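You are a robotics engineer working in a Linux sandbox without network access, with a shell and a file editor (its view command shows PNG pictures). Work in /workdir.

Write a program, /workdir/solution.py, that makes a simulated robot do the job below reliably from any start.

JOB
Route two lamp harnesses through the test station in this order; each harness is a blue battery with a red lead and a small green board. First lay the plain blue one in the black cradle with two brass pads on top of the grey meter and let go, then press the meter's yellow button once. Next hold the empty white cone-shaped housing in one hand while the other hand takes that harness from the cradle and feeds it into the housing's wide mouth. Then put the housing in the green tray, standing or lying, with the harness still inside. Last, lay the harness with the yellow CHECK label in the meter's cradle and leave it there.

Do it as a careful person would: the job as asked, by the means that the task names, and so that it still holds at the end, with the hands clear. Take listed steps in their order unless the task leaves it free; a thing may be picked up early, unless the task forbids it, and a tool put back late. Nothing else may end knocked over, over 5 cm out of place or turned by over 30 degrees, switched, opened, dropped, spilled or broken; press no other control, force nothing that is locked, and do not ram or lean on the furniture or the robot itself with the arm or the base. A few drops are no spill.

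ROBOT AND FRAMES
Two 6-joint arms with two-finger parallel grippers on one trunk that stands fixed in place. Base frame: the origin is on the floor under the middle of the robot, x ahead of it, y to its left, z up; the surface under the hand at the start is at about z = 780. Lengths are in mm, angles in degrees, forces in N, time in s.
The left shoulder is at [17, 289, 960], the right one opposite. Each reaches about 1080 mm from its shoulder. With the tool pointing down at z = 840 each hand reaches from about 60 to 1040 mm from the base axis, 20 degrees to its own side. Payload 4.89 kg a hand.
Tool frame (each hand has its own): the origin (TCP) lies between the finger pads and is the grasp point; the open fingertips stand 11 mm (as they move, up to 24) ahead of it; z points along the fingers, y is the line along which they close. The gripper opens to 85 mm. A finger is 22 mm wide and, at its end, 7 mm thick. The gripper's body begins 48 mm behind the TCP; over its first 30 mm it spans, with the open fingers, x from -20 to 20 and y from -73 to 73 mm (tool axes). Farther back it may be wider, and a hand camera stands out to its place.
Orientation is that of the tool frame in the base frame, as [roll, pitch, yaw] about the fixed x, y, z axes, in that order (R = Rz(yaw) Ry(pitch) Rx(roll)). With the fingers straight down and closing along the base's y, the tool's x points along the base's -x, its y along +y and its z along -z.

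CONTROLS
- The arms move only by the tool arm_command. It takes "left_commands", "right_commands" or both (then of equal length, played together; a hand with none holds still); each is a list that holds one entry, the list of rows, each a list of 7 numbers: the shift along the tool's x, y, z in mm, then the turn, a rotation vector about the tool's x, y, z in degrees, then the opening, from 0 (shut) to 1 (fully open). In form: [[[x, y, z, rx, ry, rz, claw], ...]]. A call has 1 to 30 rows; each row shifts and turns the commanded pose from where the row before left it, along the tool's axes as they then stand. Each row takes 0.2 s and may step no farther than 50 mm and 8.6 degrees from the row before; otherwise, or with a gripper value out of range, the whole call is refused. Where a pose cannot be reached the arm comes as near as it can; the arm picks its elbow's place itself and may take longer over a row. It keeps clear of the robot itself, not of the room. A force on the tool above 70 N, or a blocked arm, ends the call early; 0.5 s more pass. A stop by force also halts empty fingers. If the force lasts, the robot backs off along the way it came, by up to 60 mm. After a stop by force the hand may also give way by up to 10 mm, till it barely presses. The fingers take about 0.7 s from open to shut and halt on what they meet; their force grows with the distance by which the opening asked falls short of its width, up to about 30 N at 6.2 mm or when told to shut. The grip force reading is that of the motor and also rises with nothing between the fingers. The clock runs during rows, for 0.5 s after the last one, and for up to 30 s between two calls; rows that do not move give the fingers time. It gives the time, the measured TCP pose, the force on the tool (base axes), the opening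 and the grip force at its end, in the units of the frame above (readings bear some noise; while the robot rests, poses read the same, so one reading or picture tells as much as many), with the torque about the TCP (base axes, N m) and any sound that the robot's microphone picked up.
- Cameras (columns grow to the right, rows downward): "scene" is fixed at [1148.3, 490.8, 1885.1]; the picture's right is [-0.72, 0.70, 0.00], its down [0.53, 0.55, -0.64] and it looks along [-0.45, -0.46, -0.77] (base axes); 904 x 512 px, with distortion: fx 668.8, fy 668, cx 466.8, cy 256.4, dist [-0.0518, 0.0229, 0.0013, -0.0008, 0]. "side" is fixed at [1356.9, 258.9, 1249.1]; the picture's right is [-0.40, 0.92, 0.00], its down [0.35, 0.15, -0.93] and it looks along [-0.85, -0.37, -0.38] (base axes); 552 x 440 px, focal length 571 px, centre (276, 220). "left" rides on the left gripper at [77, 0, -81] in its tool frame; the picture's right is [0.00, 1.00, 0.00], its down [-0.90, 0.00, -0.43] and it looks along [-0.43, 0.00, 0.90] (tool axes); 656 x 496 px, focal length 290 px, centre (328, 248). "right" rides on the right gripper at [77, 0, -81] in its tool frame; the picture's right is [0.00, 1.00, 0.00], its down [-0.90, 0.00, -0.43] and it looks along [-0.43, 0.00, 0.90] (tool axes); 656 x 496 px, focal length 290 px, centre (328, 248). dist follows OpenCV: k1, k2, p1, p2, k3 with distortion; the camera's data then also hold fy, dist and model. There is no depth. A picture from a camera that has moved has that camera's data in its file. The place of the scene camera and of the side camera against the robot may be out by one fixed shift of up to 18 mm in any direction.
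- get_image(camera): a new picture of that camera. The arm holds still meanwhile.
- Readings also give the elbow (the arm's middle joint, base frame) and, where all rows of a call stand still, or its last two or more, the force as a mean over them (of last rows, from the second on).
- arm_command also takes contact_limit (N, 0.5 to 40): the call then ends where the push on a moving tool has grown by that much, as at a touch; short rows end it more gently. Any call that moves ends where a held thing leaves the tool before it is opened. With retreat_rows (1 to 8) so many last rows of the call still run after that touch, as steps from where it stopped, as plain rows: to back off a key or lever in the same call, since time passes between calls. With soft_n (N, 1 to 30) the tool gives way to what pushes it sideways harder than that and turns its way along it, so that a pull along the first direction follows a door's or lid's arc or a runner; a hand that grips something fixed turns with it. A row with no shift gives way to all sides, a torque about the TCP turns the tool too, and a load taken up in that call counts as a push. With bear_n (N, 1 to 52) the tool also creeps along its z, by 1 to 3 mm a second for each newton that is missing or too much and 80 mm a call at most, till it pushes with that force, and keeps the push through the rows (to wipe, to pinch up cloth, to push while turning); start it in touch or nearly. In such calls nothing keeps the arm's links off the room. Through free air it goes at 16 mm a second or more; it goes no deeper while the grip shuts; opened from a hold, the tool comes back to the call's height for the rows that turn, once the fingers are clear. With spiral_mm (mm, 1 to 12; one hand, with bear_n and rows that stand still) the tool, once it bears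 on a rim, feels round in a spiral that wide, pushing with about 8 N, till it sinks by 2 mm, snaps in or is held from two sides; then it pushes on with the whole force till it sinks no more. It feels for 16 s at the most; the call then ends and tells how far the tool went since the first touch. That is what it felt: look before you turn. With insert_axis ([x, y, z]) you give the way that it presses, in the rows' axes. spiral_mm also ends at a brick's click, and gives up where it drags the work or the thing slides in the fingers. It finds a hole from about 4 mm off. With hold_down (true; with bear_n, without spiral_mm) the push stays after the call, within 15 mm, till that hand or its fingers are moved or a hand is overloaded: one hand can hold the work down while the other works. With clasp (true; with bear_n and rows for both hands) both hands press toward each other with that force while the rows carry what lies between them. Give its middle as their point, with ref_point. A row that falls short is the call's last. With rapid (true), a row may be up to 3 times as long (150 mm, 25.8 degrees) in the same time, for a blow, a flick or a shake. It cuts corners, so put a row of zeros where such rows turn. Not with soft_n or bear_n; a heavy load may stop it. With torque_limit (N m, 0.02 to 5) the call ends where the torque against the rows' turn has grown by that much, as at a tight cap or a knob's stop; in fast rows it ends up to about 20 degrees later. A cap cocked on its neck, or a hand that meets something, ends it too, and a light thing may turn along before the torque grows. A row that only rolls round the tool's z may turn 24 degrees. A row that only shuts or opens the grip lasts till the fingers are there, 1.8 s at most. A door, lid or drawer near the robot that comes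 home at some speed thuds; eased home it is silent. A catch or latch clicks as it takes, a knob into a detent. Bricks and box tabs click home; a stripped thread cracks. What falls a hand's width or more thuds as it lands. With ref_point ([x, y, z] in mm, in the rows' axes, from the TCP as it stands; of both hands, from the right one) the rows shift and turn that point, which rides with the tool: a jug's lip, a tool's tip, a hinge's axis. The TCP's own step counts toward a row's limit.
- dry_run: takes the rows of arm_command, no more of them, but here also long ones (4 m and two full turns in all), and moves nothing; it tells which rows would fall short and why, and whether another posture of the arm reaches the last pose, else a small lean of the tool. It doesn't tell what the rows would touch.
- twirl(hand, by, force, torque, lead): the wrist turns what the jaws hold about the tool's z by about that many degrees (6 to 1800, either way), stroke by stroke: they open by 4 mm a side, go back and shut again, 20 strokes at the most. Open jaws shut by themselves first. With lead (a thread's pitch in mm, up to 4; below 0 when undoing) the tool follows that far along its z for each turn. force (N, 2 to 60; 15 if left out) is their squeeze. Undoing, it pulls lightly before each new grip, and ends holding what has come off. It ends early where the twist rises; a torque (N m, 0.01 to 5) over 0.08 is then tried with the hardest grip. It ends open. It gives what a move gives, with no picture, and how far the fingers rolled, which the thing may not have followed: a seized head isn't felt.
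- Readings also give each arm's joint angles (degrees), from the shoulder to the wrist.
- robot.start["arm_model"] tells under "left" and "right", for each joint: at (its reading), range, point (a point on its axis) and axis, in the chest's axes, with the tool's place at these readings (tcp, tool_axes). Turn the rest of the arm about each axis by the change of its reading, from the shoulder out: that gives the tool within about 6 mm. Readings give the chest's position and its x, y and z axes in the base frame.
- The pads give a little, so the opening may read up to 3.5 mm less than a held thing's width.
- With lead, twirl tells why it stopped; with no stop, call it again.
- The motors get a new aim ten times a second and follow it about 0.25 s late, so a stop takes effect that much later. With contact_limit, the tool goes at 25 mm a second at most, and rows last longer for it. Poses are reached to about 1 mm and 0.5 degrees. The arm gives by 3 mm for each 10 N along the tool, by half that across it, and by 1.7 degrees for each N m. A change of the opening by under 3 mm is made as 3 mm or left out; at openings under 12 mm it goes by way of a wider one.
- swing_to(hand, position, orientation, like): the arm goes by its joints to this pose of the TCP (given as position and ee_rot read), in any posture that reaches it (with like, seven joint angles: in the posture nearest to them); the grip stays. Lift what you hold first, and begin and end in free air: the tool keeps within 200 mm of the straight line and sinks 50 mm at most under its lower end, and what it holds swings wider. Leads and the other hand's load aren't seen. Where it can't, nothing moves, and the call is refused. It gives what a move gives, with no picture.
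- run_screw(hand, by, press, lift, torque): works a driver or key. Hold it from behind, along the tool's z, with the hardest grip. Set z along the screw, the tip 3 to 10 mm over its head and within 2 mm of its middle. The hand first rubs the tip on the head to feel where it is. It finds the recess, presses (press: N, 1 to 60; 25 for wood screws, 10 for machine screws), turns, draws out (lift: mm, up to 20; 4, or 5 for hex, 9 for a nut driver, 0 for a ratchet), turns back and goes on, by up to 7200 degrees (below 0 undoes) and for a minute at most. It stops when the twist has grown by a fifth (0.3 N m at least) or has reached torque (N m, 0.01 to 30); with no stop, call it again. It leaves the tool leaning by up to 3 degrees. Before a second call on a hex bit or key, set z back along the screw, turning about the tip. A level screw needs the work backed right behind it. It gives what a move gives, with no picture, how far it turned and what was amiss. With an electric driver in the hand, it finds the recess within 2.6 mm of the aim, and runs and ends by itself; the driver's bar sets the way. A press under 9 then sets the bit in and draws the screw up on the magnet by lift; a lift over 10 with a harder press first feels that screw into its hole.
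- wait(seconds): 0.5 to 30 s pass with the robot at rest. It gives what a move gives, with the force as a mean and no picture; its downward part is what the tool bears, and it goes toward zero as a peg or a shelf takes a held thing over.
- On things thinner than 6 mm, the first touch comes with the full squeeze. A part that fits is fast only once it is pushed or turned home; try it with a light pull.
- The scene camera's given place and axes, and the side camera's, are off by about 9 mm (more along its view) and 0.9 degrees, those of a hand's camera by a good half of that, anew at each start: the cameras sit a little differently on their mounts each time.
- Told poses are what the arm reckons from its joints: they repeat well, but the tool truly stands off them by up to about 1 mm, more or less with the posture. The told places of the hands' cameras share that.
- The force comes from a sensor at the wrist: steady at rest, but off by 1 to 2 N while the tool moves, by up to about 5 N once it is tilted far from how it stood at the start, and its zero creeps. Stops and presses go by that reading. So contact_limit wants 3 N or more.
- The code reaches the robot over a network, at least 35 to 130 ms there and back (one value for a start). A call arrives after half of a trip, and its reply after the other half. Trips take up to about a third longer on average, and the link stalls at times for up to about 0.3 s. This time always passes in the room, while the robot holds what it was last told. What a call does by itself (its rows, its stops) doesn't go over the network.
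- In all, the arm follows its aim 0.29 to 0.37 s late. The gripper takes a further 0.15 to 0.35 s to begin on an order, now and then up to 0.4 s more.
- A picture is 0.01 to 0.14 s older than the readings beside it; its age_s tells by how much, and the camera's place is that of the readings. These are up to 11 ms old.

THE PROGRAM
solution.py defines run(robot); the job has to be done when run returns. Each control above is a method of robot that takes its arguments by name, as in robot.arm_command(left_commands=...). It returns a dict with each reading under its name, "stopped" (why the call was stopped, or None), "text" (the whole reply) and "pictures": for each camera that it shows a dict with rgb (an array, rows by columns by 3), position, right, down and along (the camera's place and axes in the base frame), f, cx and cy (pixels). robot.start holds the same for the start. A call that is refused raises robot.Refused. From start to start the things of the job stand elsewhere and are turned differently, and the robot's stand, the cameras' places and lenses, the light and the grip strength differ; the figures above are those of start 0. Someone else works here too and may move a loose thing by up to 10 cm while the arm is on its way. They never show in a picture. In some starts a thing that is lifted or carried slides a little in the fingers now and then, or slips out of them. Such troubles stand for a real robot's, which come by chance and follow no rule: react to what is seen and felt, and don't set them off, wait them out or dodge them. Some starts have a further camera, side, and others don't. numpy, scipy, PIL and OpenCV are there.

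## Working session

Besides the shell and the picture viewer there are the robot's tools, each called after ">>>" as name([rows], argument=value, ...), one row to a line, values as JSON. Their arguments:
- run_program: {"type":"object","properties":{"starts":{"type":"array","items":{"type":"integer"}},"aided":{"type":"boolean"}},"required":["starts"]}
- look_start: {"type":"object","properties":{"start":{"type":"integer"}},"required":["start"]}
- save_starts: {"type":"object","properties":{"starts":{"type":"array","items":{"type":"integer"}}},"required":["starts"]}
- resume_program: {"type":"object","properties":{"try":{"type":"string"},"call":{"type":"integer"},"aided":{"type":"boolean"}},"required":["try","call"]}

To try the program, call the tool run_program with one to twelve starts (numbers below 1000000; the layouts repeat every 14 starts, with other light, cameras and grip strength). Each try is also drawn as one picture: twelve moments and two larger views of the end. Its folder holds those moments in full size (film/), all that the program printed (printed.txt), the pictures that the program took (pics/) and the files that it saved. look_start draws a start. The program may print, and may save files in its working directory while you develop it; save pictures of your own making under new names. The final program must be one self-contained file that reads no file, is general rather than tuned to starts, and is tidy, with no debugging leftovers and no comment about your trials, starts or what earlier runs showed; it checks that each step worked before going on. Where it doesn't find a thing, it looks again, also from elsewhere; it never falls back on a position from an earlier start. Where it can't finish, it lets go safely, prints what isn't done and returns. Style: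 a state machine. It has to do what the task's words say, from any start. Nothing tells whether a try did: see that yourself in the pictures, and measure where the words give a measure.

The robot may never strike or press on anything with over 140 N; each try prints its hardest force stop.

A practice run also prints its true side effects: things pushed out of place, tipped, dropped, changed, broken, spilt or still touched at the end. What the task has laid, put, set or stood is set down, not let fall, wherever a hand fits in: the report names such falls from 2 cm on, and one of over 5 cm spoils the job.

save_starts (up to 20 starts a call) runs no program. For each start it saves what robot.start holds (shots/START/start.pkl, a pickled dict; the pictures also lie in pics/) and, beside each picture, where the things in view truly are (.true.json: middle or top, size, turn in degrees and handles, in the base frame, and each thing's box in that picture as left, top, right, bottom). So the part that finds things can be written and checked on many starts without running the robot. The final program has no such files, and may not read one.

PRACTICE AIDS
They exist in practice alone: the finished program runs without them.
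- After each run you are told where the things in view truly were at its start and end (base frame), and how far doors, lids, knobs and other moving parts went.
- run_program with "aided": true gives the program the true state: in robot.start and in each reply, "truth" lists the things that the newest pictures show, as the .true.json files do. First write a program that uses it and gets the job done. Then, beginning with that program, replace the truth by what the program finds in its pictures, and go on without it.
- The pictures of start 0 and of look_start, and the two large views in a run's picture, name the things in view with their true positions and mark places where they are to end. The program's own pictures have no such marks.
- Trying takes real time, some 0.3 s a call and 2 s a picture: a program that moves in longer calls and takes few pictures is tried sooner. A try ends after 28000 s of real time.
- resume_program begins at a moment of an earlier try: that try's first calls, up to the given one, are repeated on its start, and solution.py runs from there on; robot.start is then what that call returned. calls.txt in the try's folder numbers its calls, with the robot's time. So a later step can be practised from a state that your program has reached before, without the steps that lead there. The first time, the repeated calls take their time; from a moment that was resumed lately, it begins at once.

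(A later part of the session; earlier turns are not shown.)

```bash
cd /workdir; cat src/c_arms.py src/d_plan.py
```

```text
# ---------------------------------------------------------------- the arms

UPPER_ARM, FOREARM, ARM_OFFSET, WRIST_LINK, HAND_LENGTH = 425.0, 392.0, 134.0, 100.0, 242.0
TRUNK = Box(at_height((0, 0), 0), 0, (190.0, 560.0), 90.0)
SIDEWAYS_LIMIT = 680.0


@lru_cache(maxsize=None)
def hand_spheres(gap):
    """The hand at that opening as spheres in tool axes; the fingers are points on their edges."""
    tip, side = fingertip(gap), gap / 2
    body = [(84, 0, -97, 22), (55, 0, -115, 16), (-42, 0, -106, 28), (0, 0, -70, 24),
            (0, 0, -108, 38), (0, 0, -150, 42), (0, 0, -195, 44)]
    finger = [(x, side + y, tip - z, 0) for x, y, z in product(
        (-FINGER_HALF, 0, FINGER_HALF), (0, FINGER_THICK), (0, 4, 8, 13, 19, 25, 31, FINGER_LONG))]
    finger += [(0, side + 11, tip - 46, 15), (0, side / 2 + 34, tip / 2 - 68, 17), (0, 52, -85, 19)]
    return np.vstack([body, finger, np.array(finger) * [1, -1, 1, 1]])


class Arm:
    """One arm: its kinematics in the elbow-up posture, its shape, and its present state."""

    def __init__(self, start, hand):
        model = start["arm_model"][hand]
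        self.hand, self.side = hand, 1.0 if hand == "left" else -1.0
        self.base = start["chest position"] + np.array(model["point"][0]) @ np.array(start["chest axes"])
        self.low, self.high = (np.delete(model["range"], 2, 0) + [3.0, -3.0]).T
        self.low[[2, 4]] = 12.0     # stay away from a straight elbow and a straight wrist
        self.claw, self.held, self.failed = 1.0, None, []
        self.read(start)

    def read(self, reply):
        rotation = Rotation.from_euler("xyz", reply[f"{self.hand}_ee_rot"], degrees=True)
        self.pose = Pose(np.array(reply[f"{self.hand}_position"], float), rotation.as_matrix())
        self.joints = np.delete(reply[f"{self.hand}_joint angles"], 2)
        self.gap = reply[f"{self.hand}_finger_gap"]

    def links(self, q):
        """The links, each as start, end and radius, and the tool's pose at these joint angles."""
        out = -self.side * q[0]
        normal, link = heading(out + 90), heading(out, q[3] - q[1] - q[2])
        inward = -self.side * ARM_OFFSET * normal
        elbow = self.base + UPPER_ARM * heading(out, 90 - q[1])
        wrist = elbow + FOREARM * heading(out, 90 - q[1] - q[2])
        middle = wrist + inward + WRIST_LINK * link
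        z = turn(link, self.side * q[4]) @ unit(inward)
        links = [(self.base + inward, elbow + inward, 62), (elbow, wrist, 56),
                 (wrist, wrist + inward, 52), (wrist + inward, middle, 52)]
        return links, Pose(middle + HAND_LENGTH * z, frame(z, turn(z, -self.side * q[5]) @ -link))

    def solve(self, pose):
        """The joint angles for that pose, or None if it is out of reach."""
        z = pose.axes[:, 2]
        middle = pose.point - HAND_LENGTH * z - self.base
        out = azimuth_of(middle) + self.side * np.degrees(np.arcsin(min(ARM_OFFSET / np.hypot(*middle[:2]), 1)))
        ahead, normal = heading(out), heading(out + 90)
        link = unit(np.cross(z, normal))
        wrist = middle - WRIST_LINK * link
        cosine = ((wrist @ ahead) ** 2 + wrist[2] ** 2 - UPPER_ARM ** 2 - FOREARM ** 2) / (2 * UPPER_ARM * FOREARM)
        if abs(cosine) > 1:
            return None
        elbow = np.arccos(cosine)
        shoulder = np.arctan2(wrist @ ahead, wrist[2]) - np.arctan2(FOREARM * np.sin(elbow), UPPER_ARM + FOREARM * cosine)
        q = np.degrees([-self.side * np.radians(out), shoulder, elbow,
                        shoulder + elbow + np.arctan2(link[2], link @ ahead),
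                        np.arccos(-self.side * normal @ z),
                        self.side * np.arctan2(-link @ pose.axes[:, 1], -link @ pose.axes[:, 0])])
        q[3] = (q[3] + 76) % 360 - 76
        return q if np.all((self.low < q) & (q < self.high)) else None

    def spheres(self, q, gap, held=None):
        links, pose = self.links(q)
        local = np.vstack([hand_spheres(round(gap)), held.spheres() if held else np.zeros((0, 4))])
        arm = [np.linspace([*start, radius], [*end, radius], int(np.linalg.norm(end - start) / 55) + 2)
               for start, end, radius in links]
        return np.vstack([np.column_stack([pose.point + local[:, :3] @ pose.axes.T, local[:, 3]]), *arm])

    def present(self):
        return self.spheres(self.joints, self.gap, self.held)

    def swing(self, start, goal):
        """The poses on the way from one pose to another with all joints turning evenly."""
        ends = self.solve(start), self.solve(goal)
        if any(q is None for q in ends):
            return None
        rough = [self.links(q)[1] for q in np.linspace(*ends, 21)]
        count = int(21 * max(a.strides_to(b) for a, b in zip(rough, rough[1:]))) + 2
        return [self.links(q)[1] for q in np.linspace(*ends, count)[1:]]


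def strain(q):
    """A cost for joints that are near the ends of their useful range."""
    excess = [35 - q[2], q[2] - 140, 30 - q[4], q[4] - 150, abs(q[5]) - 155]
    return 0.2 * np.maximum(excess, 0).sum()


def gap_between(a, b):
    return float((cdist(a[:, :3], b[:, :3]) - a[:, 3:] - b[:, 3]).min())


class Room:
    """The obstacles for an arm: what stands on the bench, each `wider` all round, and the trunk."""

    def __init__(self, bench, without=(), wider=0.0):
        boxes = [replace(box, half=np.add(box.half, wider)) for box in bench.boxes(without)] + [TRUNK]
        self.axes = np.array([[heading(box.yaw), heading(box.yaw + 90), UP] for box in boxes])
        self.middle = np.einsum("bij,bj->bi", self.axes, [at_height(box.centre, 0) for box in boxes])
        self.half = np.array([[*box.half, box.height] for box in boxes])

    def distances(self, spheres):
        """How far each sphere is from the nearest obstacle."""
        d = np.abs(np.einsum("bij,nj->nbi", self.axes, spheres[:, :3]) - self.middle) - self.half
        outside = np.linalg.norm(np.maximum(d, 0), axis=2) + np.minimum(d.max(2), 0)
        return np.minimum(outside.min(1), SIDEWAYS_LIMIT - np.abs(spheres[:, 1])) - spheres[:, 3]

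    def clearance(self, spheres):
        """The least distance from any obstacle or the bench top."""
        return float(np.minimum(self.distances(spheres), spheres[:, 2] - spheres[:, 3] - BENCH).min())

    def merit(self, arm, pose, gap):
        """How good a working pose is, by room and reach; -inf if it cannot be taken."""
        q, above = arm.solve(pose), arm.solve(pose.raised(HOVER + 35))
        if q is None or above is None or abs(q[5] - above[5]) > 90 or any(pose.strides_to(p) < 0.4 for p in arm.failed):
            return -np.inf
        spheres = arm.spheres(q, gap)
        finger, distances = spheres[:, 3] == 0, self.distances(spheres)
        body = min(distances[~finger].min(), self.clearance(spheres[~finger]))
        if body < 4 or distances[finger].min() < 0.5 or spheres[finger, 2].min() < BENCH:
            return -np.inf
        return 0.3 * min(body, 25) + min(distances[finger].min(), 5) - strain(q)


# ---------------------------------------------------------------- planning

HOVER = 70.0                    # how high above its work a hand arrives and looks
WIDE, NARROW = 32.0, 27.0       # openings around a battery: with room, and in the cradle
BESIDE_BOARD, OVER_BOARD = 12.0, -18.0  # where along the battery the fingers' lowest corner goes
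FEED_DEPTH, FEED_BACK = 48.0, 100.0
# Places in the middle of the bench, in easy reach of both hands.
MIDDLE = [np.array(xy, float) for xy in product(range(500, 781, 40), range(-120, 241, 40))]


@dataclass(frozen=True)
class Move:
    """A working pose for an arm, with the thing (in tool axes) that it takes or sets down there."""
    merit: float
    arm: Arm
    pose: Pose
    held: object = None
    gap: float = OPEN


def best(moves):
    return max((move for move in moves if move and move.merit > -np.inf), key=lambda move: move.merit, default=None)


def harness_grip(harness, tilt, station, way=1):
    """The harness in tool axes when a tool that leans by `tilt` takes it from where it lies.

    The tool points toward the battery's free end (way 1) or its lead end (way -1).
    """
    sine, cosine = np.sin(np.radians(tilt)), np.cos(np.radians(tilt))
    along, up = way * np.array([cosine, 0, sine]), np.array([sine, 0, -cosine])
    corner = np.array([-FINGER_HALF, 0, fingertip(2 * CELL_RADIUS)])
    height = 1.0 + (BOARD_TOP if station < BOARD_ENDS[1] else 0.0)
    return replace(harness, centre=corner - station * along + (CELL_RADIUS - height) * up, axis=along)


def feeding_grips(harness):
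    """Grips that leave the battery's free end standing out of the fingers, with their merit."""
    return [(harness_grip(harness, tilt, OVER_BOARD), -abs(tilt - 45) / 2) for tilt in (45, 40, 50, 55)]


def moving_grips(harness, tilts=(0, 15, 30, 45), ways=(1, -1)):
    """Grips for carrying a harness; beside the board the fingers reach lower and hold better."""
    return [(harness_grip(harness, tilt, station, way), 3.0 * (station == BESIDE_BOARD))
            for tilt, station, way in product(tilts, (BESIDE_BOARD, OVER_BOARD), ways)]


def rim_grips():
    """Grips on the housing's rim from outside that leave its mouth free, with their merit."""
    axes = {tilt: np.array([np.sin(np.radians(tilt)), 0, -np.cos(np.radians(tilt))]) for tilt in (55, 45)}
    return [(Housing(np.array([0, 0, -3.0]) - (HOUSING_HALF - 2) * axis, axis), tilt / 3) for tilt, axis in axes.items()]


def lying_pose(held, harness):
    return Pose.bringing(held, harness, np.sign(held.axis[0] + held.axis[2]) * np.cross(harness.axis, UP))


def plan_take(arm, bench, thing, grips, without=()):
    """The best way for the arm to take the thing with one of the grips."""
    room, moves = Room(bench, [thing.name, *without]), []
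    for held, merit in grips:
        if thing.name == "housing":
            level = frame(thing.axis, np.cross(thing.axis, UP) if abs(thing.axis[2]) < 0.9 else heading(0))[:, 0]
            ways = [(Pose.bringing(held, thing, turn(thing.axis, a) @ level), OPEN) for a in range(0, 360, 10)]
            # The wrist should be rolled the way it is for feeding, so that the housing can stay upright.
            moves += [Move(merit + room.merit(arm, pose, gap) - roll_cost(arm, pose), arm, pose, held, gap)
                      for pose, gap in ways]
        else:
            pose = lying_pose(held, thing)
            moves += [Move(merit + room.merit(arm, pose, gap) + gap / 10, arm, pose, held, gap) for gap in (WIDE, NARROW)]
    return best(moves)


def roll_cost(arm, pose):
    q, feeding = arm.solve(pose), arm.solve(Pose(at_height((640, 0), 110), leaning(-80 * arm.side, 55)))
    return 0.0 if q is None else 0.02 * np.abs(q - feeding).max()


def plan_lay(arm, bench, held, again):
    """The best way to lay the held harness across both pads; `again` if the hand has to take it back."""
    cradle, room, moves = bench["meter"].cradle, Room(bench, [held.name]), []
    for yaw in (cradle.yaw + middle + off for middle in (90, -90) for off in range(-45, 46, 5)):
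        for shift in range(-12, 13, 3):
            laid = replace(held, centre=cradle.place((shift, 0), CRADLE_FLOOR + CELL_RADIUS), axis=heading(yaw))
            pose = lying_pose(held, laid)
            cell, board = (cradle.slack(corners) for corners in laid.corners())
            merit = room.merit(arm, pose, NARROW) if cell > 2 else -np.inf
            if again and merit > -np.inf:
                merit = min(merit, max(room.merit(arm, lying_pose(grip, laid), NARROW) + worth
                                       for grip, worth in feeding_grips(laid)[::2]))
            moves.append(Move(merit + min(cell, 6) + 0.7 * min(board, 5) + min(board, 0), arm, pose, held, NARROW))
    return best(moves)


def laying_grips(arm, bench, harness):
    """The grips with which the arm can lay the harness in the cradle, with their merit."""
    plain = harness.name == "plain"
    lays = [(plan_lay(arm, bench, held, plain), merit)
            for held, merit in moving_grips(harness, (45, 55), (1,) if plain else (1, -1))]
    return [(lay.held, merit + lay.merit) for lay, merit in lays if lay]


def plan_press(arm, bench):
    """The shut fingers' lowest corner just above the button."""
    room, corner = Room(bench), np.array([-FINGER_HALF, 0, fingertip(0)])
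    moves = []
    for yaw, tilt in product(range(-90, 91, 10), (35, 45)):
        axes = leaning(yaw, tilt)
        pose = Pose(bench["meter"].button + 5 * UP - axes @ corner, axes)
        moves.append(Move(room.merit(arm, pose, 0) - tilt / 10 - detour(arm, pose), arm, pose, gap=0))
    return best(moves)


def detour(arm, pose):
    """A cost for how far the joints have to turn to get there."""
    q = arm.solve(pose)
    return np.inf if q is None else 0.03 * np.abs(q - arm.joints).max()


def setting_moves(arm, room, xy, floor, yaws):
    """The ways to stand the held housing, or lay the held harness, at that place."""
    held = arm.held
    if held.name == "housing":
        poses = [Pose.bringing(held, Housing.standing(xy, floor), heading(yaw)) for yaw in range(0, 360, 15)]
    else:
        poses = [lying_pose(held, replace(held, centre=at_height(xy, floor + CELL_RADIUS), axis=heading(yaw)))
                 for yaw in yaws]
    gap = OPEN if held.name == "housing" else WIDE
    return [Move(room.merit(arm, pose, gap) - detour(arm, pose), arm, pose, held, gap) for pose in poses]


def plan_stow(arm, bench):
    room = Room(bench)
    return best(replace(move, merit=move.merit - np.hypot(*spot) / 10)
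                for spot in ((0, 0), (-50, 0), (50, 0))
                for move in setting_moves(arm, room, bench["tray"].place(spot, 0), TRAY_FLOOR, ()))


def free_places(bench, near, space):
    """The places in the middle of the bench with that much space around them, nearest first."""
    room = Room(bench)
    return [xy for xy in sorted(MIDDLE, key=lambda xy: np.linalg.norm(xy - near[:2]))
            if bench.floor_under(at_height(xy, 0)) == 0 and room.distances(np.array([[*xy, BENCH, 0]]))[0] > space]


def plan_set_down(arm, bench, suits):
    """A way to set what is held on a free place so that it then `suits`."""
    room = Room(bench)
    for xy in free_places(bench, arm.pose.point, 75):
        moves = [move for move in setting_moves(arm, room, xy, 0, range(-60, 61, 20)) if move.merit > -np.inf]
        for move in sorted(moves, key=lambda move: -move.merit)[:4]:
            if suits(move.pose.carry(arm.held)):
                return move
    return None


def feeding_pose(held, housing, across, depth):
    """The battery's free end that deep in the mouth, off its middle to leave room for the board."""
    centre = housing.mouth - (depth - CELL_HALF) * housing.axis - 6.5 * held.side * across
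    return Pose.bringing(held, replace(held, centre=centre, axis=-housing.axis), across)


def plan_feed(holder, feeder, bench):
    """The holder's pose for feeding, and the line along which the feeder's fingers close then."""
    room, options = Room(bench), []
    for xy, yaw in product(free_places(bench, np.array([640.0, 0.0]), 55)[:12], (80, 65, 95)):
        housing, across = Housing.standing(xy, 35), heading(-yaw * holder.side - 90)
        holding = Pose.bringing(holder.held, housing, across)
        for swing in (0, -20, 20):
            closing = turn(UP, swing) @ across
            feeding = feeding_pose(feeder.held, housing, closing, FEED_DEPTH)
            arriving = feeding_pose(feeder.held, housing, closing, -12).shifted(-FEED_BACK * np.cross(closing, UP))
            merit = room.merit(holder, holding, 60) + min(room.merit(feeder, pose, 18) for pose in (feeding, arriving))
            options.append((merit - abs(swing) / 5 - np.linalg.norm(xy - [640, 0]) / 50, holding, closing))
    merit, holding, closing = max(options, key=lambda option: option[0], default=(-np.inf, None, None))
    return (holding, closing) if merit > -np.inf else None


def plan_look(arm, bench, point, distance):
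    """A pose from which the hand's camera looks down on that point, above the fingers in its picture."""
    room, moves = Room(bench, wider=25), []
    for yaw, tilt in product(range(-180, 180, 15), (15, 30, 45)):
        axes = leaning(yaw, tilt)
        pose = Pose(point - axes @ (np.array([77, 0, -81]) + distance * unit([-0.25, 0, 0.97])), axes)
        moves.append(Move(room.merit(arm, pose, OPEN) - tilt / 10 - detour(arm, pose), arm, pose))
    return best(moves)


def sweep(arm, path):
    """The spheres of the arm at each pose of the path; None if the arm cannot follow it."""
    joints = [arm.solve(pose) for pose in path]
    if any(q is None for q in joints) or np.abs(np.diff([arm.joints, *joints], axis=0)).max(initial=0) > 30:
        return None
    return [arm.spheres(q, arm.gap, arm.held) for q in joints]


def plan_route(arm, bench, goal, avoid=None, upright=False):
    """A path over everything on the bench and clear of the spheres to avoid, and the spheres it sweeps."""
    room, start = Room(bench, wider=25), arm.pose
    for lift in (0, 30, 60, 100, 150, 220):
        level = min(start.point[2], goal.point[2]) + lift
        first, last = (pose.raised(max(level - pose.point[2], 0)) for pose in (start, goal))
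        rise, fall = start.line_to(first), last.line_to(goal)
        for way in [Pose.line_to] if upright else [Pose.line_to, arm.swing]:
            crossing = way(first, last)
            spheres = crossing is not None and sweep(arm, rise + crossing + fall)
            if (spheres and all(room.clearance(s) > 18 for s in spheres[len(rise):len(rise) + len(crossing)])
                    and (avoid is None or all(gap_between(s, avoid) > 12 for s in spheres))):
                return rise + crossing + fall, np.vstack(spheres)
    return None


def plan_parking(arm, bench, swept, avoid, upright):
    """A path that takes the arm well clear of the swept spheres; a load stays over the bench."""
    room, moves, swept = Room(bench, wider=25), [], swept[swept[:, 3] > 0]
    for x, y, z, yaw in product((420, 540, 660), (120, 230, 340, 450), (120, 200, 320), (0, -35, 35, -70, 70)):
        pose = Pose(at_height((x, y * arm.side), z), turn(UP, yaw) @ arm.pose.axes)
        if x + y < 1000 and not (arm.held and pose.point[1] < -240):
            moves.append(Move(-detour(arm, pose) - (z / 100 if arm.held else -z / 200), arm, pose))
    for move in sorted(moves, key=lambda move: -move.merit):
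        if move.merit > -np.inf:
            q = arm.solve(move.pose)
            spheres = arm.spheres(q, arm.gap, arm.held)
            if strain(q) < 2 and room.clearance(spheres) > 25 and gap_between(spheres, swept) > 70:
                route = plan_route(arm, bench, move.pose, avoid, upright)
                if route:
                    return route[0]
    return None
```

```bash
cd /workdir; cat src/e_job.py
```

```text
# ---------------------------------------------------------------- the robot

class Setback(Exception):
    """A step did not work; the state machine takes stock and goes on from there."""


def need(value, lack):
    if not value:
        raise Setback(lack)
    return value


class Rig:
    """The robot's arms and cameras, and what they know of the bench."""

    def __init__(self, robot):
        self.robot, self.bench = robot, Bench()
        self.arms = [Arm(robot.start, hand) for hand in ("left", "right")]
        self.cameras = {}
        self.lost = {}          # where things left the fingers, by name
        self.filled = False     # whether the housing has the harness in it, and so must stay upright

    def other(self, arm):
        return self.arms[arm is self.arms[0]]

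    def upright(self, arm):
        return self.filled and isinstance(arm.held, Housing)

    def send(self, arm, path, **options):
        """Run the path up to its first stop; return the reply.  Notices what leaves either hand."""
        for first in range(0, len(path), 30):
            poses = [arm.pose, *path[first:first + 30]]
            rows = [[*map(float, np.concatenate(a.step_to(b))), arm.claw] for a, b in zip(poses, poses[1:])]
            reply = self.robot.arm_command(**{f"{arm.hand}_commands": [rows]}, **options)
            for each in self.arms:
                each.read(reply)
            for each in self.arms:
                if each.held and not each.held.gaps[0] < each.gap < each.held.gaps[1]:
                    name, self.lost[each.held.name], each.held = each.held.name, each.pose.point, None
                    raise Setback(f"the {name} slipped from the {each.hand} hand")
            if reply["stopped"]:
                break
        return reply

    def follow(self, arm, path):
        """Run the path through free air and see that the hand arrives."""
        if not path:
            return
        goal = path[-1]
        for _ in range(3):
            stopped = self.send(arm, path)["stopped"]
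            need(not stopped, f"the {arm.hand} arm stopped: {stopped}")
            path = arm.pose.line_to(goal)
            if not 1 < arm.pose.strides_to(goal, 2.0, 1.2) < 10:
                break
        if arm.pose.strides_to(goal, 4.0, 3.0) > 1:
            arm.failed.append(goal.raised(-HOVER))
            raise Setback(f"the {arm.hand} arm fell short")

    def move(self, arm, goal, stride=20.0):
        self.follow(arm, arm.pose.line_to(goal, stride))

    def feel(self, arm, goal, limit, stride=1.5):
        """Move slowly toward the goal; tell whether a touch ended that."""
        path = arm.pose.line_to(goal, stride)
        return bool(path and self.send(arm, path, contact_limit=limit)["stopped"])

    def touch_down(self, arm, goal, limit, leeway):
        """Lower the hand onto something at the goal; tell whether it got within `leeway` of it."""
        self.move(arm, goal.raised(max(arm.pose.point[2] - goal.point[2], 12)))
        if not self.feel(arm, goal.raised(12), 6.0, 5.0) or arm.pose.point[2] < goal.point[2] + 15:
            for force in (limit, limit + 3):
                self.feel(arm, goal.raised(-8), force)
                if arm.pose.point[2] < goal.point[2] + leeway:
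                    self.send(arm, [arm.pose.raised(0.8)])
                    return True
        return False

    def grip(self, arm, gap):
        if arm.claw != gap / OPEN:
            arm.claw = gap / OPEN
            self.send(arm, [arm.pose] * 4)

    def rise(self, arm, height=HOVER):
        """Lift the hand straight up, as far toward that height as the arm reaches."""
        for share in (1.0, 0.6, 0.3):
            if arm.solve(arm.pose.raised(height * share)) is not None:
                return self.move(arm, arm.pose.raised(height * share))
        return self.move(arm, arm.pose.raised(height))

    def travel(self, arm, goal, shoo=True):
        """Take the hand to a pose above its work; with `shoo` the other arm makes way for it."""
        if arm.pose.strides_to(goal, 2.0, 1.2) < 1:
            return
        other = self.other(arm)
        route = plan_route(arm, self.bench, goal, None if shoo else other.present(), self.upright(arm))
        if not route:
            arm.failed.append(goal.raised(-HOVER))
        path, swept = need(route, f"no way for the {arm.hand} arm")
        swept = np.vstack([swept, swept[-len(arm.present()):] - [0, 0, HOVER, 0]])
        if shoo and gap_between(swept, other.present()) < 45:
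            parking = plan_parking(other, self.bench, swept, arm.present(), self.upright(other))
            self.follow(other, need(parking, f"no way for the {other.hand} arm to make room"))
        self.follow(arm, path)

    def look(self, camera):
        picture = self.robot.get_image(camera=camera)["pictures"][camera]
        if camera not in self.cameras:
            self.cameras[camera] = Camera(picture)
        return View(picture, self.cameras[camera], np.vstack([arm.present() for arm in self.arms]))

    def calibrate(self, arm):
        """Measure how the hand's camera sits, against its open fingers."""
        for _ in range(3):
            picture = self.look(arm.hand).picture
            if self.cameras[arm.hand].calibrate(picture, arm.pose):
                return
            self.move(arm, arm.pose.shifted(np.array([-30.0, 0.0, 15.0])))

    def observe(self, view, names, anywhere=False):
        """Look for these things, near where they were if that is known; return the names of those seen."""
        seen = []
        for name in names:
            near = None if anywhere or name not in self.bench else self.bench[name].centre
            thing = FINDERS[name](view, self.bench, near)
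            if thing:
                self.bench[name] = thing
                self.lost.pop(name, None)
                seen.append(name)
        return seen

    def glance(self, arm):
        """Bring the places of the loose things up to date from the hand's camera."""
        return self.observe(self.look(arm.hand), [name for name in LOOSE if name in self.bench])

    def look_at(self, arms, point, distance):
        """The view of that point from the first of the arms that can take one, or None."""
        for arm in arms:
            move = plan_look(arm, self.bench, point, distance)
            if move and not arm.held:
                self.grip(arm, OPEN)
                self.travel(arm, move.pose)
                return self.look(arm.hand)
        return None

    def search(self, name):
        """Look for a thing where it was last, from the scene camera, and all over the bench."""
        last = self.bench.pop(name).centre if name in self.bench else self.lost.get(name)
        places = [(640, 0), (480, -170), (480, 200), (800, -170), (800, 200), (950, 0)]
        for place in [*([] if last is None else [last]), None, *places]:
            if place is None:
                view = self.look("scene")
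            else:
                arms = sorted(self.arms, key=lambda arm: np.linalg.norm(arm.pose.point[:2] - place[:2]))
                view = self.look_at(arms, at_height(place, 0), 330)
            if view and self.observe(view, [name]):
                return
        raise Setback(f"the {name} is nowhere to be seen")

    def check_hold(self, arm):
        """See how the load sits in the fingers now; return the view."""
        view = self.look(arm.hand)
        arm.held = find_held(view, arm.pose, arm.held, arm.gap) or arm.held
        return view

    def take(self, name, plan):
        """Take a thing with the move that plan(thing) gives; tell whether there was one."""
        for _ in range(5):
            if name not in self.bench:
                self.search(name)
            move = plan(self.bench[name])
            if not move:
                return False
            arm = move.arm
            self.grip(arm, OPEN)
            self.travel(arm, move.pose.raised(HOVER))
            if name not in self.glance(arm):
                self.search(name)
                continue
            thing = self.bench[name]
            pose = Pose.bringing(move.held, thing, move.pose.axes[:, 1])
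            if (pose.strides_to(move.pose, 20, 12) < 1
                    and Room(self.bench, [name]).merit(arm, pose, move.gap) > -np.inf):
                self.close_on(arm, thing, move, pose)
                return True
        raise Setback(f"the {name} is not where the hand goes")

    def close_on(self, arm, thing, move, pose):
        if isinstance(thing, Housing):
            self.move(arm, pose.raised(HOVER))
            arrived = not self.feel(arm, pose, 4.0, 3.0)
        else:
            self.grip(arm, move.gap)
            spare = CELL_RADIUS - 2.5 - (pose.point + pose.axes @ [-FINGER_HALF, 0, fingertip(18)])[2]
            arrived = self.touch_down(arm, pose, 3.0, spare + thing.centre[2] - CELL_RADIUS)
        if not arrived:
            arm.failed.append(move.pose)
            raise Setback(f"something is in the way of the fingers at the {thing.name}")
        self.grip(arm, thing.grip)
        need(thing.gaps[0] < arm.gap < thing.gaps[1], f"the fingers missed the {thing.name}")
        off = arm.pose.axes.T @ (pose.point - arm.pose.point) * [1, 0, 1]
        arm.held = replace(thing, centre=move.held.centre + off, axis=move.held.axis)
        del self.bench[thing.name]
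        self.rise(arm)

    def put(self, arm, plan, support=None):
        """Set the load down with the move that plan() gives, looking again at it and its support."""
        lack = f"no way to set the {arm.held.name} down"
        move = need(plan(), lack)
        for _ in range(4):
            self.travel(arm, move.pose.raised(HOVER))
            view = self.check_hold(arm)
            seen = self.observe(view, [name for name in LOOSE if name in self.bench])
            if support and support not in seen and not self.observe(self.look("scene"), [support]):
                self.search(support)
            move = need(plan(), lack)
            if arm.pose.strides_to(move.pose.raised(HOVER), 25, 16) < 1:
                break
        else:
            raise Setback(lack)
        need(self.touch_down(arm, move.pose, 3.0, 7.0), f"something is under the {arm.held.name}")
        thing, arm.held = arm.pose.carry(arm.held), None
        self.bench[thing.name] = thing
        self.grip(arm, move.gap)
        self.rise(arm)
        self.grip(arm, OPEN)
        view = self.look(arm.hand)
        if not self.observe(view, [thing.name]):
            self.search(thing.name)
        return view


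# ---------------------------------------------------------------- the state machine

class State(Enum):
    SURVEY = auto()
    PICK_PLAIN = auto()
    LAY_PLAIN = auto()
    PRESS = auto()
    TAKE_HOUSING = auto()
    PICK_TESTED = auto()
    FEED = auto()
    STOW = auto()
    PICK_SUSPECT = auto()
    LAY_SUSPECT = auto()
    FINISH = auto()
    RECOVER = auto()
    GIVE_UP = auto()
    DONE = auto()


class Job:
    """Each state is the method of its name: it does one step, checks it, and returns the next state."""

    MOST_SETBACKS, MOST_STEPS = 5, 90

    def __init__(self, robot):
        self.rig = Rig(robot)
        self.bench = self.rig.bench
        self.feeder = self.holder = None
        self.tested = self.stowed = False

    def run(self):
        state, setbacks = State.SURVEY, 0
        for _ in range(self.MOST_STEPS):
            try:
                state = getattr(self, state.name.lower())()
            except (Setback, self.rig.robot.Refused) as setback:
                print(f"{state.name}: {setback}")
                setbacks += 1
                state = State.RECOVER if setbacks <= self.MOST_SETBACKS else State.GIVE_UP
            if state is State.DONE:
                return
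        self.give_up()

    def in_cradle(self, name):
        return name in self.bench and self.bench["meter"].cradle.slack(self.bench[name].corners()[0]) > -2.5

    def due(self):
        """The state that does the first step still undone."""
        if not self.feeder:
            return State.SURVEY
        if not self.tested:
            if self.feeder.held:
                return State.LAY_PLAIN
            return State.PRESS if self.in_cradle("plain") else State.PICK_PLAIN
        if not self.stowed:
            if not self.holder.held:
                return State.TAKE_HOUSING
            if self.rig.filled:
                return State.STOW
            return State.FEED if self.feeder.held else State.PICK_TESTED
        if any(arm.held for arm in self.rig.arms):
            return State.LAY_SUSPECT
        return State.FINISH if self.in_cradle("suspect") else State.PICK_SUSPECT

    def survey(self):
        rig = self.rig
        rig.observe(rig.look("scene"), FINDERS)
        for arm in rig.arms:
            rig.grip(arm, OPEN)
            rig.calibrate(arm)
            rig.observe(rig.look(arm.hand), FINDERS)
        for name in ("meter", *LOOSE):
            if name not in self.bench:
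                rig.search(name)
        for distance in (230, 280, 330):
            view = rig.look_at(rig.arms[::-1], self.bench["meter"].body.place((0, 0), METER_HEIGHT), distance)
            if view and "meter" in rig.observe(view, ["meter", "tester", "housing"]):
                break
        else:
            raise Setback("the meter cannot be seen from near")
        self.feeder = max(rig.arms, key=self.merit_as_feeder)
        self.holder = rig.other(self.feeder)
        return self.due()

    def merit_as_feeder(self, arm):
        grips = laying_grips(arm, self.bench, self.bench["plain"])
        merit = max((merit for _, merit in grips), default=-np.inf)
        direct = (plan_take(arm, self.bench, self.bench["plain"], grips, ["housing"]),
                  plan_take(self.rig.other(arm), self.bench, self.bench["housing"], rim_grips()))
        return merit - 8 * direct.count(None)

    def pick_plain(self):
        grips = laying_grips(self.feeder, self.bench, self.bench["plain"])
        if not self.rig.take("plain", partial(plan_take, self.feeder, self.bench, grips=grips)):
            if "housing" in self.bench and plan_take(self.feeder, self.bench, self.bench["plain"], grips, ["housing"]):
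                return State.TAKE_HOUSING
            self.bring("plain", self.feeder, grips)
        return self.due()

    def lay_plain(self):
        self.lay(self.feeder)
        return self.due()

    def press(self):
        rig, arm = self.rig, self.feeder
        move = need(plan_press(arm, self.bench), "no way to the button")
        rig.grip(arm, OPEN)
        rig.travel(arm, move.pose.raised(HOVER))
        before = self.bench["meter"].button
        rig.observe(rig.look(arm.hand), ["meter", "plain"])
        need(self.in_cradle("plain"), "the plain harness has left the cradle")
        above = move.pose.shifted(self.bench["meter"].button - before)
        rig.grip(arm, 0)
        rig.move(arm, above.raised(HOVER))
        need(not rig.feel(arm, above, 6.0, 5.0), "something is over the button")
        reply = rig.send(arm, arm.pose.line_to(above.raised(-12), 1.2), contact_limit=8.0)
        self.tested = "click" in reply["text"]
        rig.move(arm, above.raised(HOVER))
        need(self.tested, "the button did not click")
        return self.due()

    def take_housing(self):
        if not self.rig.take("housing", partial(plan_take, self.holder, self.bench, grips=rim_grips())):
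            self.bring("housing", self.holder, rim_grips())
        elif self.rig.filled:
            self.check_filled()
        return self.due()

    def pick_tested(self):
        if "plain" not in self.bench:
            self.rig.search("plain")
        grips = feeding_grips(self.bench["plain"])
        if not self.rig.take("plain", partial(plan_take, self.feeder, self.bench, grips=grips)):
            self.bring("plain", self.feeder, grips)
        return self.due()

    def feed(self):
        rig, holder, feeder = self.rig, self.holder, self.feeder
        for arm in (holder, feeder):
            rig.check_hold(arm)
        holding, closing = need(plan_feed(holder, feeder, self.bench), "no place for feeding")
        back = -FEED_BACK * np.cross(closing, UP)
        rig.travel(holder, holding)
        rig.travel(feeder, feeding_pose(feeder.held, holding.carry(holder.held), closing, -12).shifted(back), shoo=False)
        for arm in (holder, feeder):
            rig.check_hold(arm)
        housing = holder.pose.carry(holder.held)
        above, inside = (feeding_pose(feeder.held, housing, closing, depth) for depth in (-12, FEED_DEPTH))
        rig.move(feeder, above.shifted(back))
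        rig.move(feeder, above)
        rig.feel(feeder, inside, 3.0, 2.0)
        if np.linalg.norm(feeder.pose.point - inside.point) > FEED_DEPTH - 20:
            rig.move(feeder, above)
            rig.move(feeder, above.shifted(back))
            raise Setback("the harness does not go into the housing")
        feeder.held, rig.filled = None, True
        rig.grip(feeder, 25)
        rig.move(feeder, feeder.pose.shifted(-60 * feeder.pose.axes[:, 2]), 8.0)
        rig.move(feeder, feeder.pose.shifted(back))
        self.check_filled()
        return self.due()

    def stow(self):
        rig = self.rig
        view = rig.put(self.holder, partial(plan_stow, self.holder, self.bench), "tray")
        housing = self.bench["housing"]
        need(self.bench["tray"].slack(housing.centre) > 15, "the housing is not in the tray")
        if not shows_harness_in(view, housing):
            rig.filled = False
            raise Setback("the harness is not in the housing")
        self.stowed = True
        return self.due()

    def pick_suspect(self):
        if "suspect" not in self.bench:
            self.rig.search("suspect")
        grips = {arm: laying_grips(arm, self.bench, self.bench["suspect"]) for arm in self.rig.arms}
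        if not self.rig.take("suspect", lambda thing: best(plan_take(arm, self.bench, thing, grips[arm]) for arm in grips)):
            self.bring("suspect", self.feeder, grips[self.feeder])
        return self.due()

    def lay_suspect(self):
        self.lay(next(arm for arm in self.rig.arms if arm.held))
        return self.due()

    def finish(self):
        for arm in self.rig.arms:
            if arm.pose.point[2] < BENCH + 180:
                self.rig.rise(arm, BENCH + 200 - arm.pose.point[2])
        print("The job is done.")
        return State.DONE

    def recover(self):
        """Get the hands up and free, and find what has been dropped."""
        rig = self.rig
        for arm in rig.arms:
            if not arm.held and arm.claw < 1:
                rig.grip(arm, min(arm.gap + 12, OPEN))
            if arm.pose.point[2] < BENCH + 130 and Room(self.bench, wider=25).clearance(arm.present()) < 30:
                rig.rise(arm)
        for name in list(rig.lost):
            rig.search(name)
        return self.due()

    def give_up(self):
        for arm in self.rig.arms:
            for plan in (partial(plan_set_down, arm, self.bench, bool), None):
                try:
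                    if arm.held and plan:
                        self.rig.put(arm, plan)
                    elif arm.held:
                        self.rig.feel(arm, arm.pose.raised(BENCH - arm.pose.point[2]), 5.0, 3.0)
                        arm.held = None
                        self.rig.grip(arm, min(arm.gap + 12, OPEN))
                        self.rig.rise(arm)
                except (Setback, self.rig.robot.Refused) as setback:
                    print(f"GIVE_UP: {setback}")
        steps = {"testing the plain harness": self.tested,
                 "feeding it into the housing": self.rig.filled,
                 "putting the housing in the tray": self.stowed,
                 "laying the CHECK harness in the cradle": self.stowed and self.in_cradle("suspect")}
        print("Not done:", ", ".join(step for step, done in steps.items() if not done) or "clearing the hands")
        return State.DONE

    def lay(self, arm):
        name = arm.held.name
        self.rig.put(arm, lambda: plan_lay(arm, self.bench, arm.held, name == "plain"))
        need(self.in_cradle(name), f"the {name} harness does not lie in the cradle")

    def bring(self, name, taker, grips):
        """Move a thing, with any free hand and grip, to where the taker can take it with its grips."""
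        rig = self.rig

        def plan(thing):
            any_grips = rim_grips() if name == "housing" else moving_grips(thing)
            return best(plan_take(arm, self.bench, thing, any_grips) for arm in rig.arms if not arm.held)

        need(rig.take(name, plan), f"the {name} is out of reach")
        arm = next(arm for arm in rig.arms if arm.held and arm.held.name == name)
        rig.put(arm, partial(plan_set_down, arm, self.bench, partial(plan_take, taker, self.bench, grips=grips)))

    def check_filled(self):
        view = self.rig.check_hold(self.holder)
        self.rig.filled = shows_harness_in(view, self.holder.pose.carry(self.holder.held))
        if not self.rig.filled:
            self.rig.lost["plain"] = self.holder.pose.point
            raise Setback("the harness is not in the housing")


def run(robot):
    Job(robot).run()
```

```bash
cd /workdir; cat dev/hook.py dev/mock.py; ls runs/012_start8
```

```text
np.set_printoptions(precision=1, suppress=True, linewidth=200)
_N = [0]
def _wrap(cls, name, after):
    f = getattr(cls, name)
    def g(*a, **k):
        r = f(*a, **k); after(r, *a, **k); return r
    setattr(cls, name, g)
_LOG = open('log.txt', 'w')
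def _p(*a): print(*a, file=_LOG, flush=True)
def _d(t):
    if isinstance(t, Meter): return f'{t.centre[:2]} {t.cradle.yaw:.1f} b{t.button[:2]}'
    if isinstance(t, Box): return f'{t.centre[:2]} {t.yaw:.0f}'
    return f'{t.centre} az{azimuth_of(t.axis):.0f} el{np.degrees(np.arcsin(t.axis[2])):.0f}' + (f' s{t.side:.0f} w{t.spread:.0f}' if isinstance(t, Harness) else '')
_look = Rig.look
def _lk(s, c):
    _p(' look', _N[0] + 1, c); return _look(s, c)
class _Spy:
    def __init__(s, r, rig): s._r, s._rig = r, rig
    def __getattr__(s, k): return getattr(s._r, k)
    def arm_command(s, **k): _N[0] += 1; return s._r.arm_command(**k)
    def get_image(s, **k):
        _N[0] += 1; r = s._r.get_image(**k)
        for t in r.get('truth', []):
            n = {'battery': 'plain', 'suspect battery': 'suspect', 'empty housing': 'housing'}.get(t['name'])
            for a in s._rig.arms:
                if n and a.held and a.held.name == n: _p('      TRUE in hand', n, a.pose.axes.T @ (np.array(t['centre']) - a.pose.point), t.get('yaw'), t.get('tilt'))
            if n == 'plain' and s._rig.filled: _p('      TRUE plain', t['centre'], t.get('tilt'))
        return r
_ri = Rig.__init__
def _init(s, r): _ri(s, r); s.robot = _Spy(r, s)
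Rig.__init__ = _init
Rig.look = _lk
_Q = []
_rk = ranked
def ranked(f, l):
    _Q.append(max([q for _, q in f], default=0)); return _rk(f, l)
_ob = Rig.observe
def _obs(s, v, names, **k):
    _Q.clear(); names = list(names); r = _ob(s, v, names, **k)
    _p('   ', '; '.join(f'{n} {q:.2f} ' + (_d(s.bench[n]) if n in r else '--') for n, q in zip(names, _Q))); return r
Rig.observe = _obs
_fh = find_held
def find_held(v, tool, held, gap):
    r = _fh(v, tool, held, gap)
    if r is None: _p('    held NONE', held.name); return r
    _p('    held', held.name, held.centre, '->', r.centre, f'turn {np.degrees(np.cross(held.axis, r.axis)[1]):.1f} gap {gap}'); return r
_sh = shows_harness_in
def shows_harness_in(v, h):
    _p('    blue in', round(v.unmasked().share("blue", rings(h.mouth, -h.axis, product((0, 15, 30), (4, 10, 16, 22)))), 3)); return _sh(v, h)
_G = [{}]
def _sent(r, s, arm, path, **o):
    _G[0] = r
    if o or r['stopped']: _p('  feel', arm.hand, o, 'at', arm.pose.point, 'goal', path[-1].point, 'F', np.array(r[arm.hand + '_force']), str(r['stopped'])[:60], [l for l in r['text'].splitlines() if 'heard' in l], r['time_s'])
_wrap(Rig, 'send', _sent)
_wrap(Rig, 'grip', lambda r, s, arm, gap: _p('  grip', arm.hand, gap, arm.gap, _G[0].get(arm.hand + '_grip_force')) if gap < 80 else None)
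_wrap(Rig, 'travel', lambda r, s, arm, goal, **k: _p('  at', arm.hand, arm.pose.point, f'az{azimuth_of(goal.axes[:, 2]):.0f} q', np.round(arm.joints)))
_wrap(Camera, 'calibrate', lambda r, s, *a: _p('  cal', r, s.error))
for _s in State:
    if _s is not State.DONE:
        def _mk(n, f):
            def g(s):
                _p(n)
                try: return f(s)
                except Exception as e: _p('!!', repr(e)); raise
            return g
        setattr(Job, _s.name.lower(), _mk(_s.name, getattr(Job, _s.name.lower())))
import sys,time,pickle; sys.path.insert(0,'dev')
import vt
exec(open('dev/clean.py').read())
class Mock:
    class Refused(Exception): pass
    def __init__(s,n,rng=None):
        s.start=pickle.load(open(f'shots/{n%14}/start.pkl','rb')); T=vt.truth(n%14); s.r=dict(s.start); s.t=0; s.rng=rng; s.calls=0
        s.T={'meter':Meter.at(*T['cradle'][:2],0),'tester':Box(at_height(T['cradle']+[-5,270,0],0),90,TESTER_HALF,70),'tray':Box(at_height(T['tray'],0),T['tray_yaw'],TRAY_HALF,50),
         'housing':Housing.standing(T['housing'],0),'plain':Harness(at_height(T['plain'],9),heading(0),'plain'),'suspect':Harness(at_height(T['check'],9),heading(0),'suspect',1,38)}
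        s.arms={h:Arm(s.start,h) for h in('left','right')}; s.held={}; s.minsep=1e9
    def disturb(s,name):
        for _ in range(200):
            t=s.T[name]; d=heading(s.rng.uniform(0,360))*s.rng.uniform(40,100); y=s.rng.uniform(-YAW,YAW)
            t=replace(t,centre=t.centre+d,**({'yaw':t.yaw+y} if name=='tray' else {'axis':turn(UP,y)@t.axis}))
            b=Bench(s.T); P=np.vstack(t.parts()+(t.corners() if isinstance(t,Harness) else []))
            if Room(b,[name]).distances(np.c_[P,np.zeros(len(P))]).min()>15 and P[:,1].min()>s.T['meter'].centre[1]-330-30*(name=='tray') and (name=='tray' or b.floor_under(t.centre)==0): s.T[name]=t; return
    def arm_command(s,**kw):
        s.calls+=1
        for h,a in s.arms.items():
            if h+'_commands' not in kw: continue
            rows=kw[h+'_commands'][0]; assert 1<=len(rows)<=30
            for r in rows:
                assert np.linalg.norm(r[:3])<50 and np.linalg.norm(r[3:6])<8.6,r
                a.pose=Pose(a.pose.point+a.pose.axes@r[:3],a.pose.axes@turn(r[3:6],1)); s.t+=.2
                q=a.solve(a.pose)
                if q is None: print('  UNREACH',h,a.pose.point)
                else: a.joints=q
                s.minsep=min(s.minsep,gap_between(*[x.present() for x in s.arms.values()]))
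            s.t+=.5; gap=r[6]*85
            if gap>20 and h in s.held:
                t=a.pose.carry(s.held.pop(h))
                if not(abs(t.axis[2])>.7 and t.name=='plain'): s.T[t.name]=t
            if gap==0 and h not in s.held:
                for k in('housing','plain','suspect'):
                    if k in s.T and np.linalg.norm(s.T[k].centre-a.pose.point)<45 and a.gap>20:
                        t=s.T.pop(k); s.held[h]=replace(t,centre=a.pose.axes.T@(t.centre-a.pose.point),axis=a.pose.axes.T@t.axis); break
            a.gap=gap if h not in s.held else 60 if s.held[h].name=='housing' else 18
            s.r.update({h+'_position':a.pose.point,h+'_ee_rot':Rotation.from_matrix(a.pose.axes).as_euler('xyz',degrees=True),h+'_joint angles':np.insert(a.joints,2,0),h+'_finger_gap':a.gap,'text':'click','stopped':None})
        return s.r
Rig.look=lambda s,c:1
Rig.calibrate=lambda s,a:None
Rig.check_hold=lambda s,a:1
shows_harness_in=lambda v,h:True
def obs(s,view,names,anywhere=False):
    out=[n for n in names if n in s.robot.T]
    for n in out: s.bench[n]=s.robot.T[n]
    return out
Rig.observe=obs
LOG=[]
def td(s,arm,goal,limit,leeway):
    s.move(arm,goal); z=goal.axes[:,2]; LOG.append(f"{arm.hand[0]}{azimuth_of(z):.0f}/{np.degrees(np.arccos(-z[2])):.0f}"); return True
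Rig.touch_down=td
_t=Rig.travel
def tr(s,arm,goal,shoo=True):
    _t(s,arm,goal,shoo); m=s.robot
    if m.rng is not None and m.victim in m.T and np.linalg.norm((m.T[m.victim].centre-goal.point)[:2])<60: m.disturb(m.victim); m.victim=None
Rig.travel=tr
_c=Rig.close_on
def co(s,arm,thing,move,pose):
    if thing.name=='housing': LOG.append(f"H{arm.hand[0]}{azimuth_of(pose.axes[:,2]):.0f}")
    else: LOG.append(f"[{-(move.held.centre-[-11,0,23.7])@move.held.axis:.0f}]")
    _c(s,arm,thing,move,pose)
Rig.close_on=co
YAW=float(sys.argv[3]) if len(sys.argv)>3 else 30
for n in range(int(sys.argv[1]),int(sys.argv[2])):
    t0=time.time(); m=Mock(n,np.random.default_rng(n) if n>=14 else None); LOG.clear()
    m.victim=LOOSE[(n//14)%4]; vic=m.victim
    import io,contextlib; o=io.StringIO()
    with contextlib.redirect_stdout(o): j=Job(m); j.run()
    L=o.getvalue().splitlines()
    if n<14 or len(L)>1 or len(LOG)>11: print(n,vic if n>=14 else '',' '.join(LOG),f'sim {m.t:.0f}s calls {m.calls} sep {m.minsep:.0f} cpu {time.time()-t0:.0f}s',L[:3] if len(L)>1 else '',L[-1] if 'done.' not in L[-1] else '')
calls.txt
film
film.png
log.txt
pics
printed.txt
solution.py
```

```bash
cd /workdir; cat runs/012_start8/log.txt | cut -c1-260 | head -80; echo; grep -n -A45 '^stow' runs/012_start3/log.txt | cut -c1-260 | head -90
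```

```text
SURVEY
 look 1 scene
    meter 0.94 [1006.1  -25.7] 0.1 b[931.8 -73.2]; tester 0.62 --; tray 1.00 [495.1 -73.3] 115; housing 0.92 [ 970.4 -168.6  816. ] az0 el90; plain 0.64 [732.4  95.3 789. ] az-5 el0 s1 w31; suspect 0.64 [732.5 218.6 789. ] az-3 el0 s1 w37
 look 2 left
  cal True [-0.8  2.2 -1.4  0.2  0.4 -0.2]
 look 3 left
    meter 0.00 --; tester 0.73 [995.6 248.2] 90; tray 0.52 --; housing 0.69 [ 957.9 -152.4  816. ] az0 el90; plain 0.64 [733.1 102.9 789. ] az3 el0 s1 w29; suspect 0.64 [734.  220.1 789. ] az2 el0 s1 w36
 look 4 right
  cal True [-0.9 -9.7 -4.9 -0.2 -0.6 -0.2]
 look 5 right
    meter 0.37 --; tester 0.31 --; tray 1.00 [501.5 -60.4] 115; housing 0.63 [ 966.9 -154.9  816. ] az0 el90; plain 0.69 [736.  101.8 789. ] az-2 el0 s1 w31; suspect 0.69 [736.7 223.1 789. ] az-0 el0 s1 w31
  at right [ 934.4 -101.9  945.2] az60 q [  6.  56.  45. 120.  66. 130.]
 look 7 right
    meter 0.85 [1004.2  -19.6] -0.3 b[931.5 -64.5]; tester 0.00 --; housing 1.00 [ 967.9 -156.8  816. ] az0 el90
PICK_PLAIN
  at right [739.4 101.3 875.1] az-2 q [  36.   52.   76.  166.  116. -151.]
 look 10 right
    tray 0.00 --; housing 0.67 [ 982.  -173.7  802.3] az-49 el16; plain 0.96 [737.5 100.2 789. ] az0 el0 s1 w30; suspect 0.89 --
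  grip right 32.0 32.4 0.1
  feel right {'contact_limit': 6.0} at [740.5 100.3 817.3] goal [740.5 100.2 817.6] F [-0.1 -0.4  0.3] None [] 35.2
  feel right {'contact_limit': 3.0} at [740.8 100.3 804.1] goal [740.5 100.2 797.6] F [0.9 0.  0.9] stopped in row 13 (right hand): the force on the tool change [] 38.4
  grip right 0.0 18.3 42.8
LAY_PLAIN
  at right [1006.2  -18.1  931.5] az50 q [  9.  71.  28. 136.  63. 149.]
 look 20 right
      TRUE in hand plain [-13.5   0.2   8.4] -40.0 90
    held plain [-13.5   0.    9.2] -> [-13.5   0.    9.2] turn 0.0 gap 18.3
    tray 0.00 --; housing 0.38 --; suspect 0.00 --
  feel right {'contact_limit': 6.0} at [1006.   -17.5  873.7] goal [1006.2  -17.3  873.1] F [ 0.9 -0.2  0.5] None [] 59.7
  feel right {'contact_limit': 3.0} at [1006.3  -17.2  860.1] goal [1006.2  -17.3  853.1] F [ 0.8 -0.3  0.9] stopped in row 13 (right hand): the force on the tool change [] 62.8
  grip right 27.0 26.7 0.1
 look 28 right
    plain 1.00 [1004.3  -18.2  845. ] az49 el0 s1 w29
PRESS
  at right [929.2 -69.1 940.4] az60 q [  7.  55.  50. 129.  63. 133.]
 look 30 right
    meter 0.68 [1004.6  -19.6] -0.0 b[931.6 -64.6]; plain 0.98 [1003.8  -19.2  845. ] az49 el0 s1 w29
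  grip right 0 0.0 33.4
  feel right {'contact_limit': 6.0} at [929.3 -68.8 870.6] goal [929.3 -68.7 870.3] F [0.1 0.  0.3] None [] 79.5
  feel right {'contact_limit': 8.0} at [928.5 -68.8 861.5] goal [929.3 -68.7 858.3] F [-0.3  0.1  5.5] None ['heard: click'] 82.5
TAKE_HOUSING
!! Setback('the housing is out of reach')
RECOVER
  grip right 12.0 12.0 0.2
TAKE_HOUSING
!! Setback('the housing is out of reach')
RECOVER
  grip right 24.0 24.0 0.1
TAKE_HOUSING
!! Setback('the housing is out of reach')
RECOVER
  grip right 36.0 36.0 0.1
TAKE_HOUSING
!! Setback('the housing is out of reach')
RECOVER
  grip right 48.0 48.0 0.0
TAKE_HOUSING
!! Setback('the housing is out of reach')
RECOVER
  grip right 60.0 60.0 0.0
TAKE_HOUSING
!! Setback('the housing is out of reach')
GIVE_UP
```

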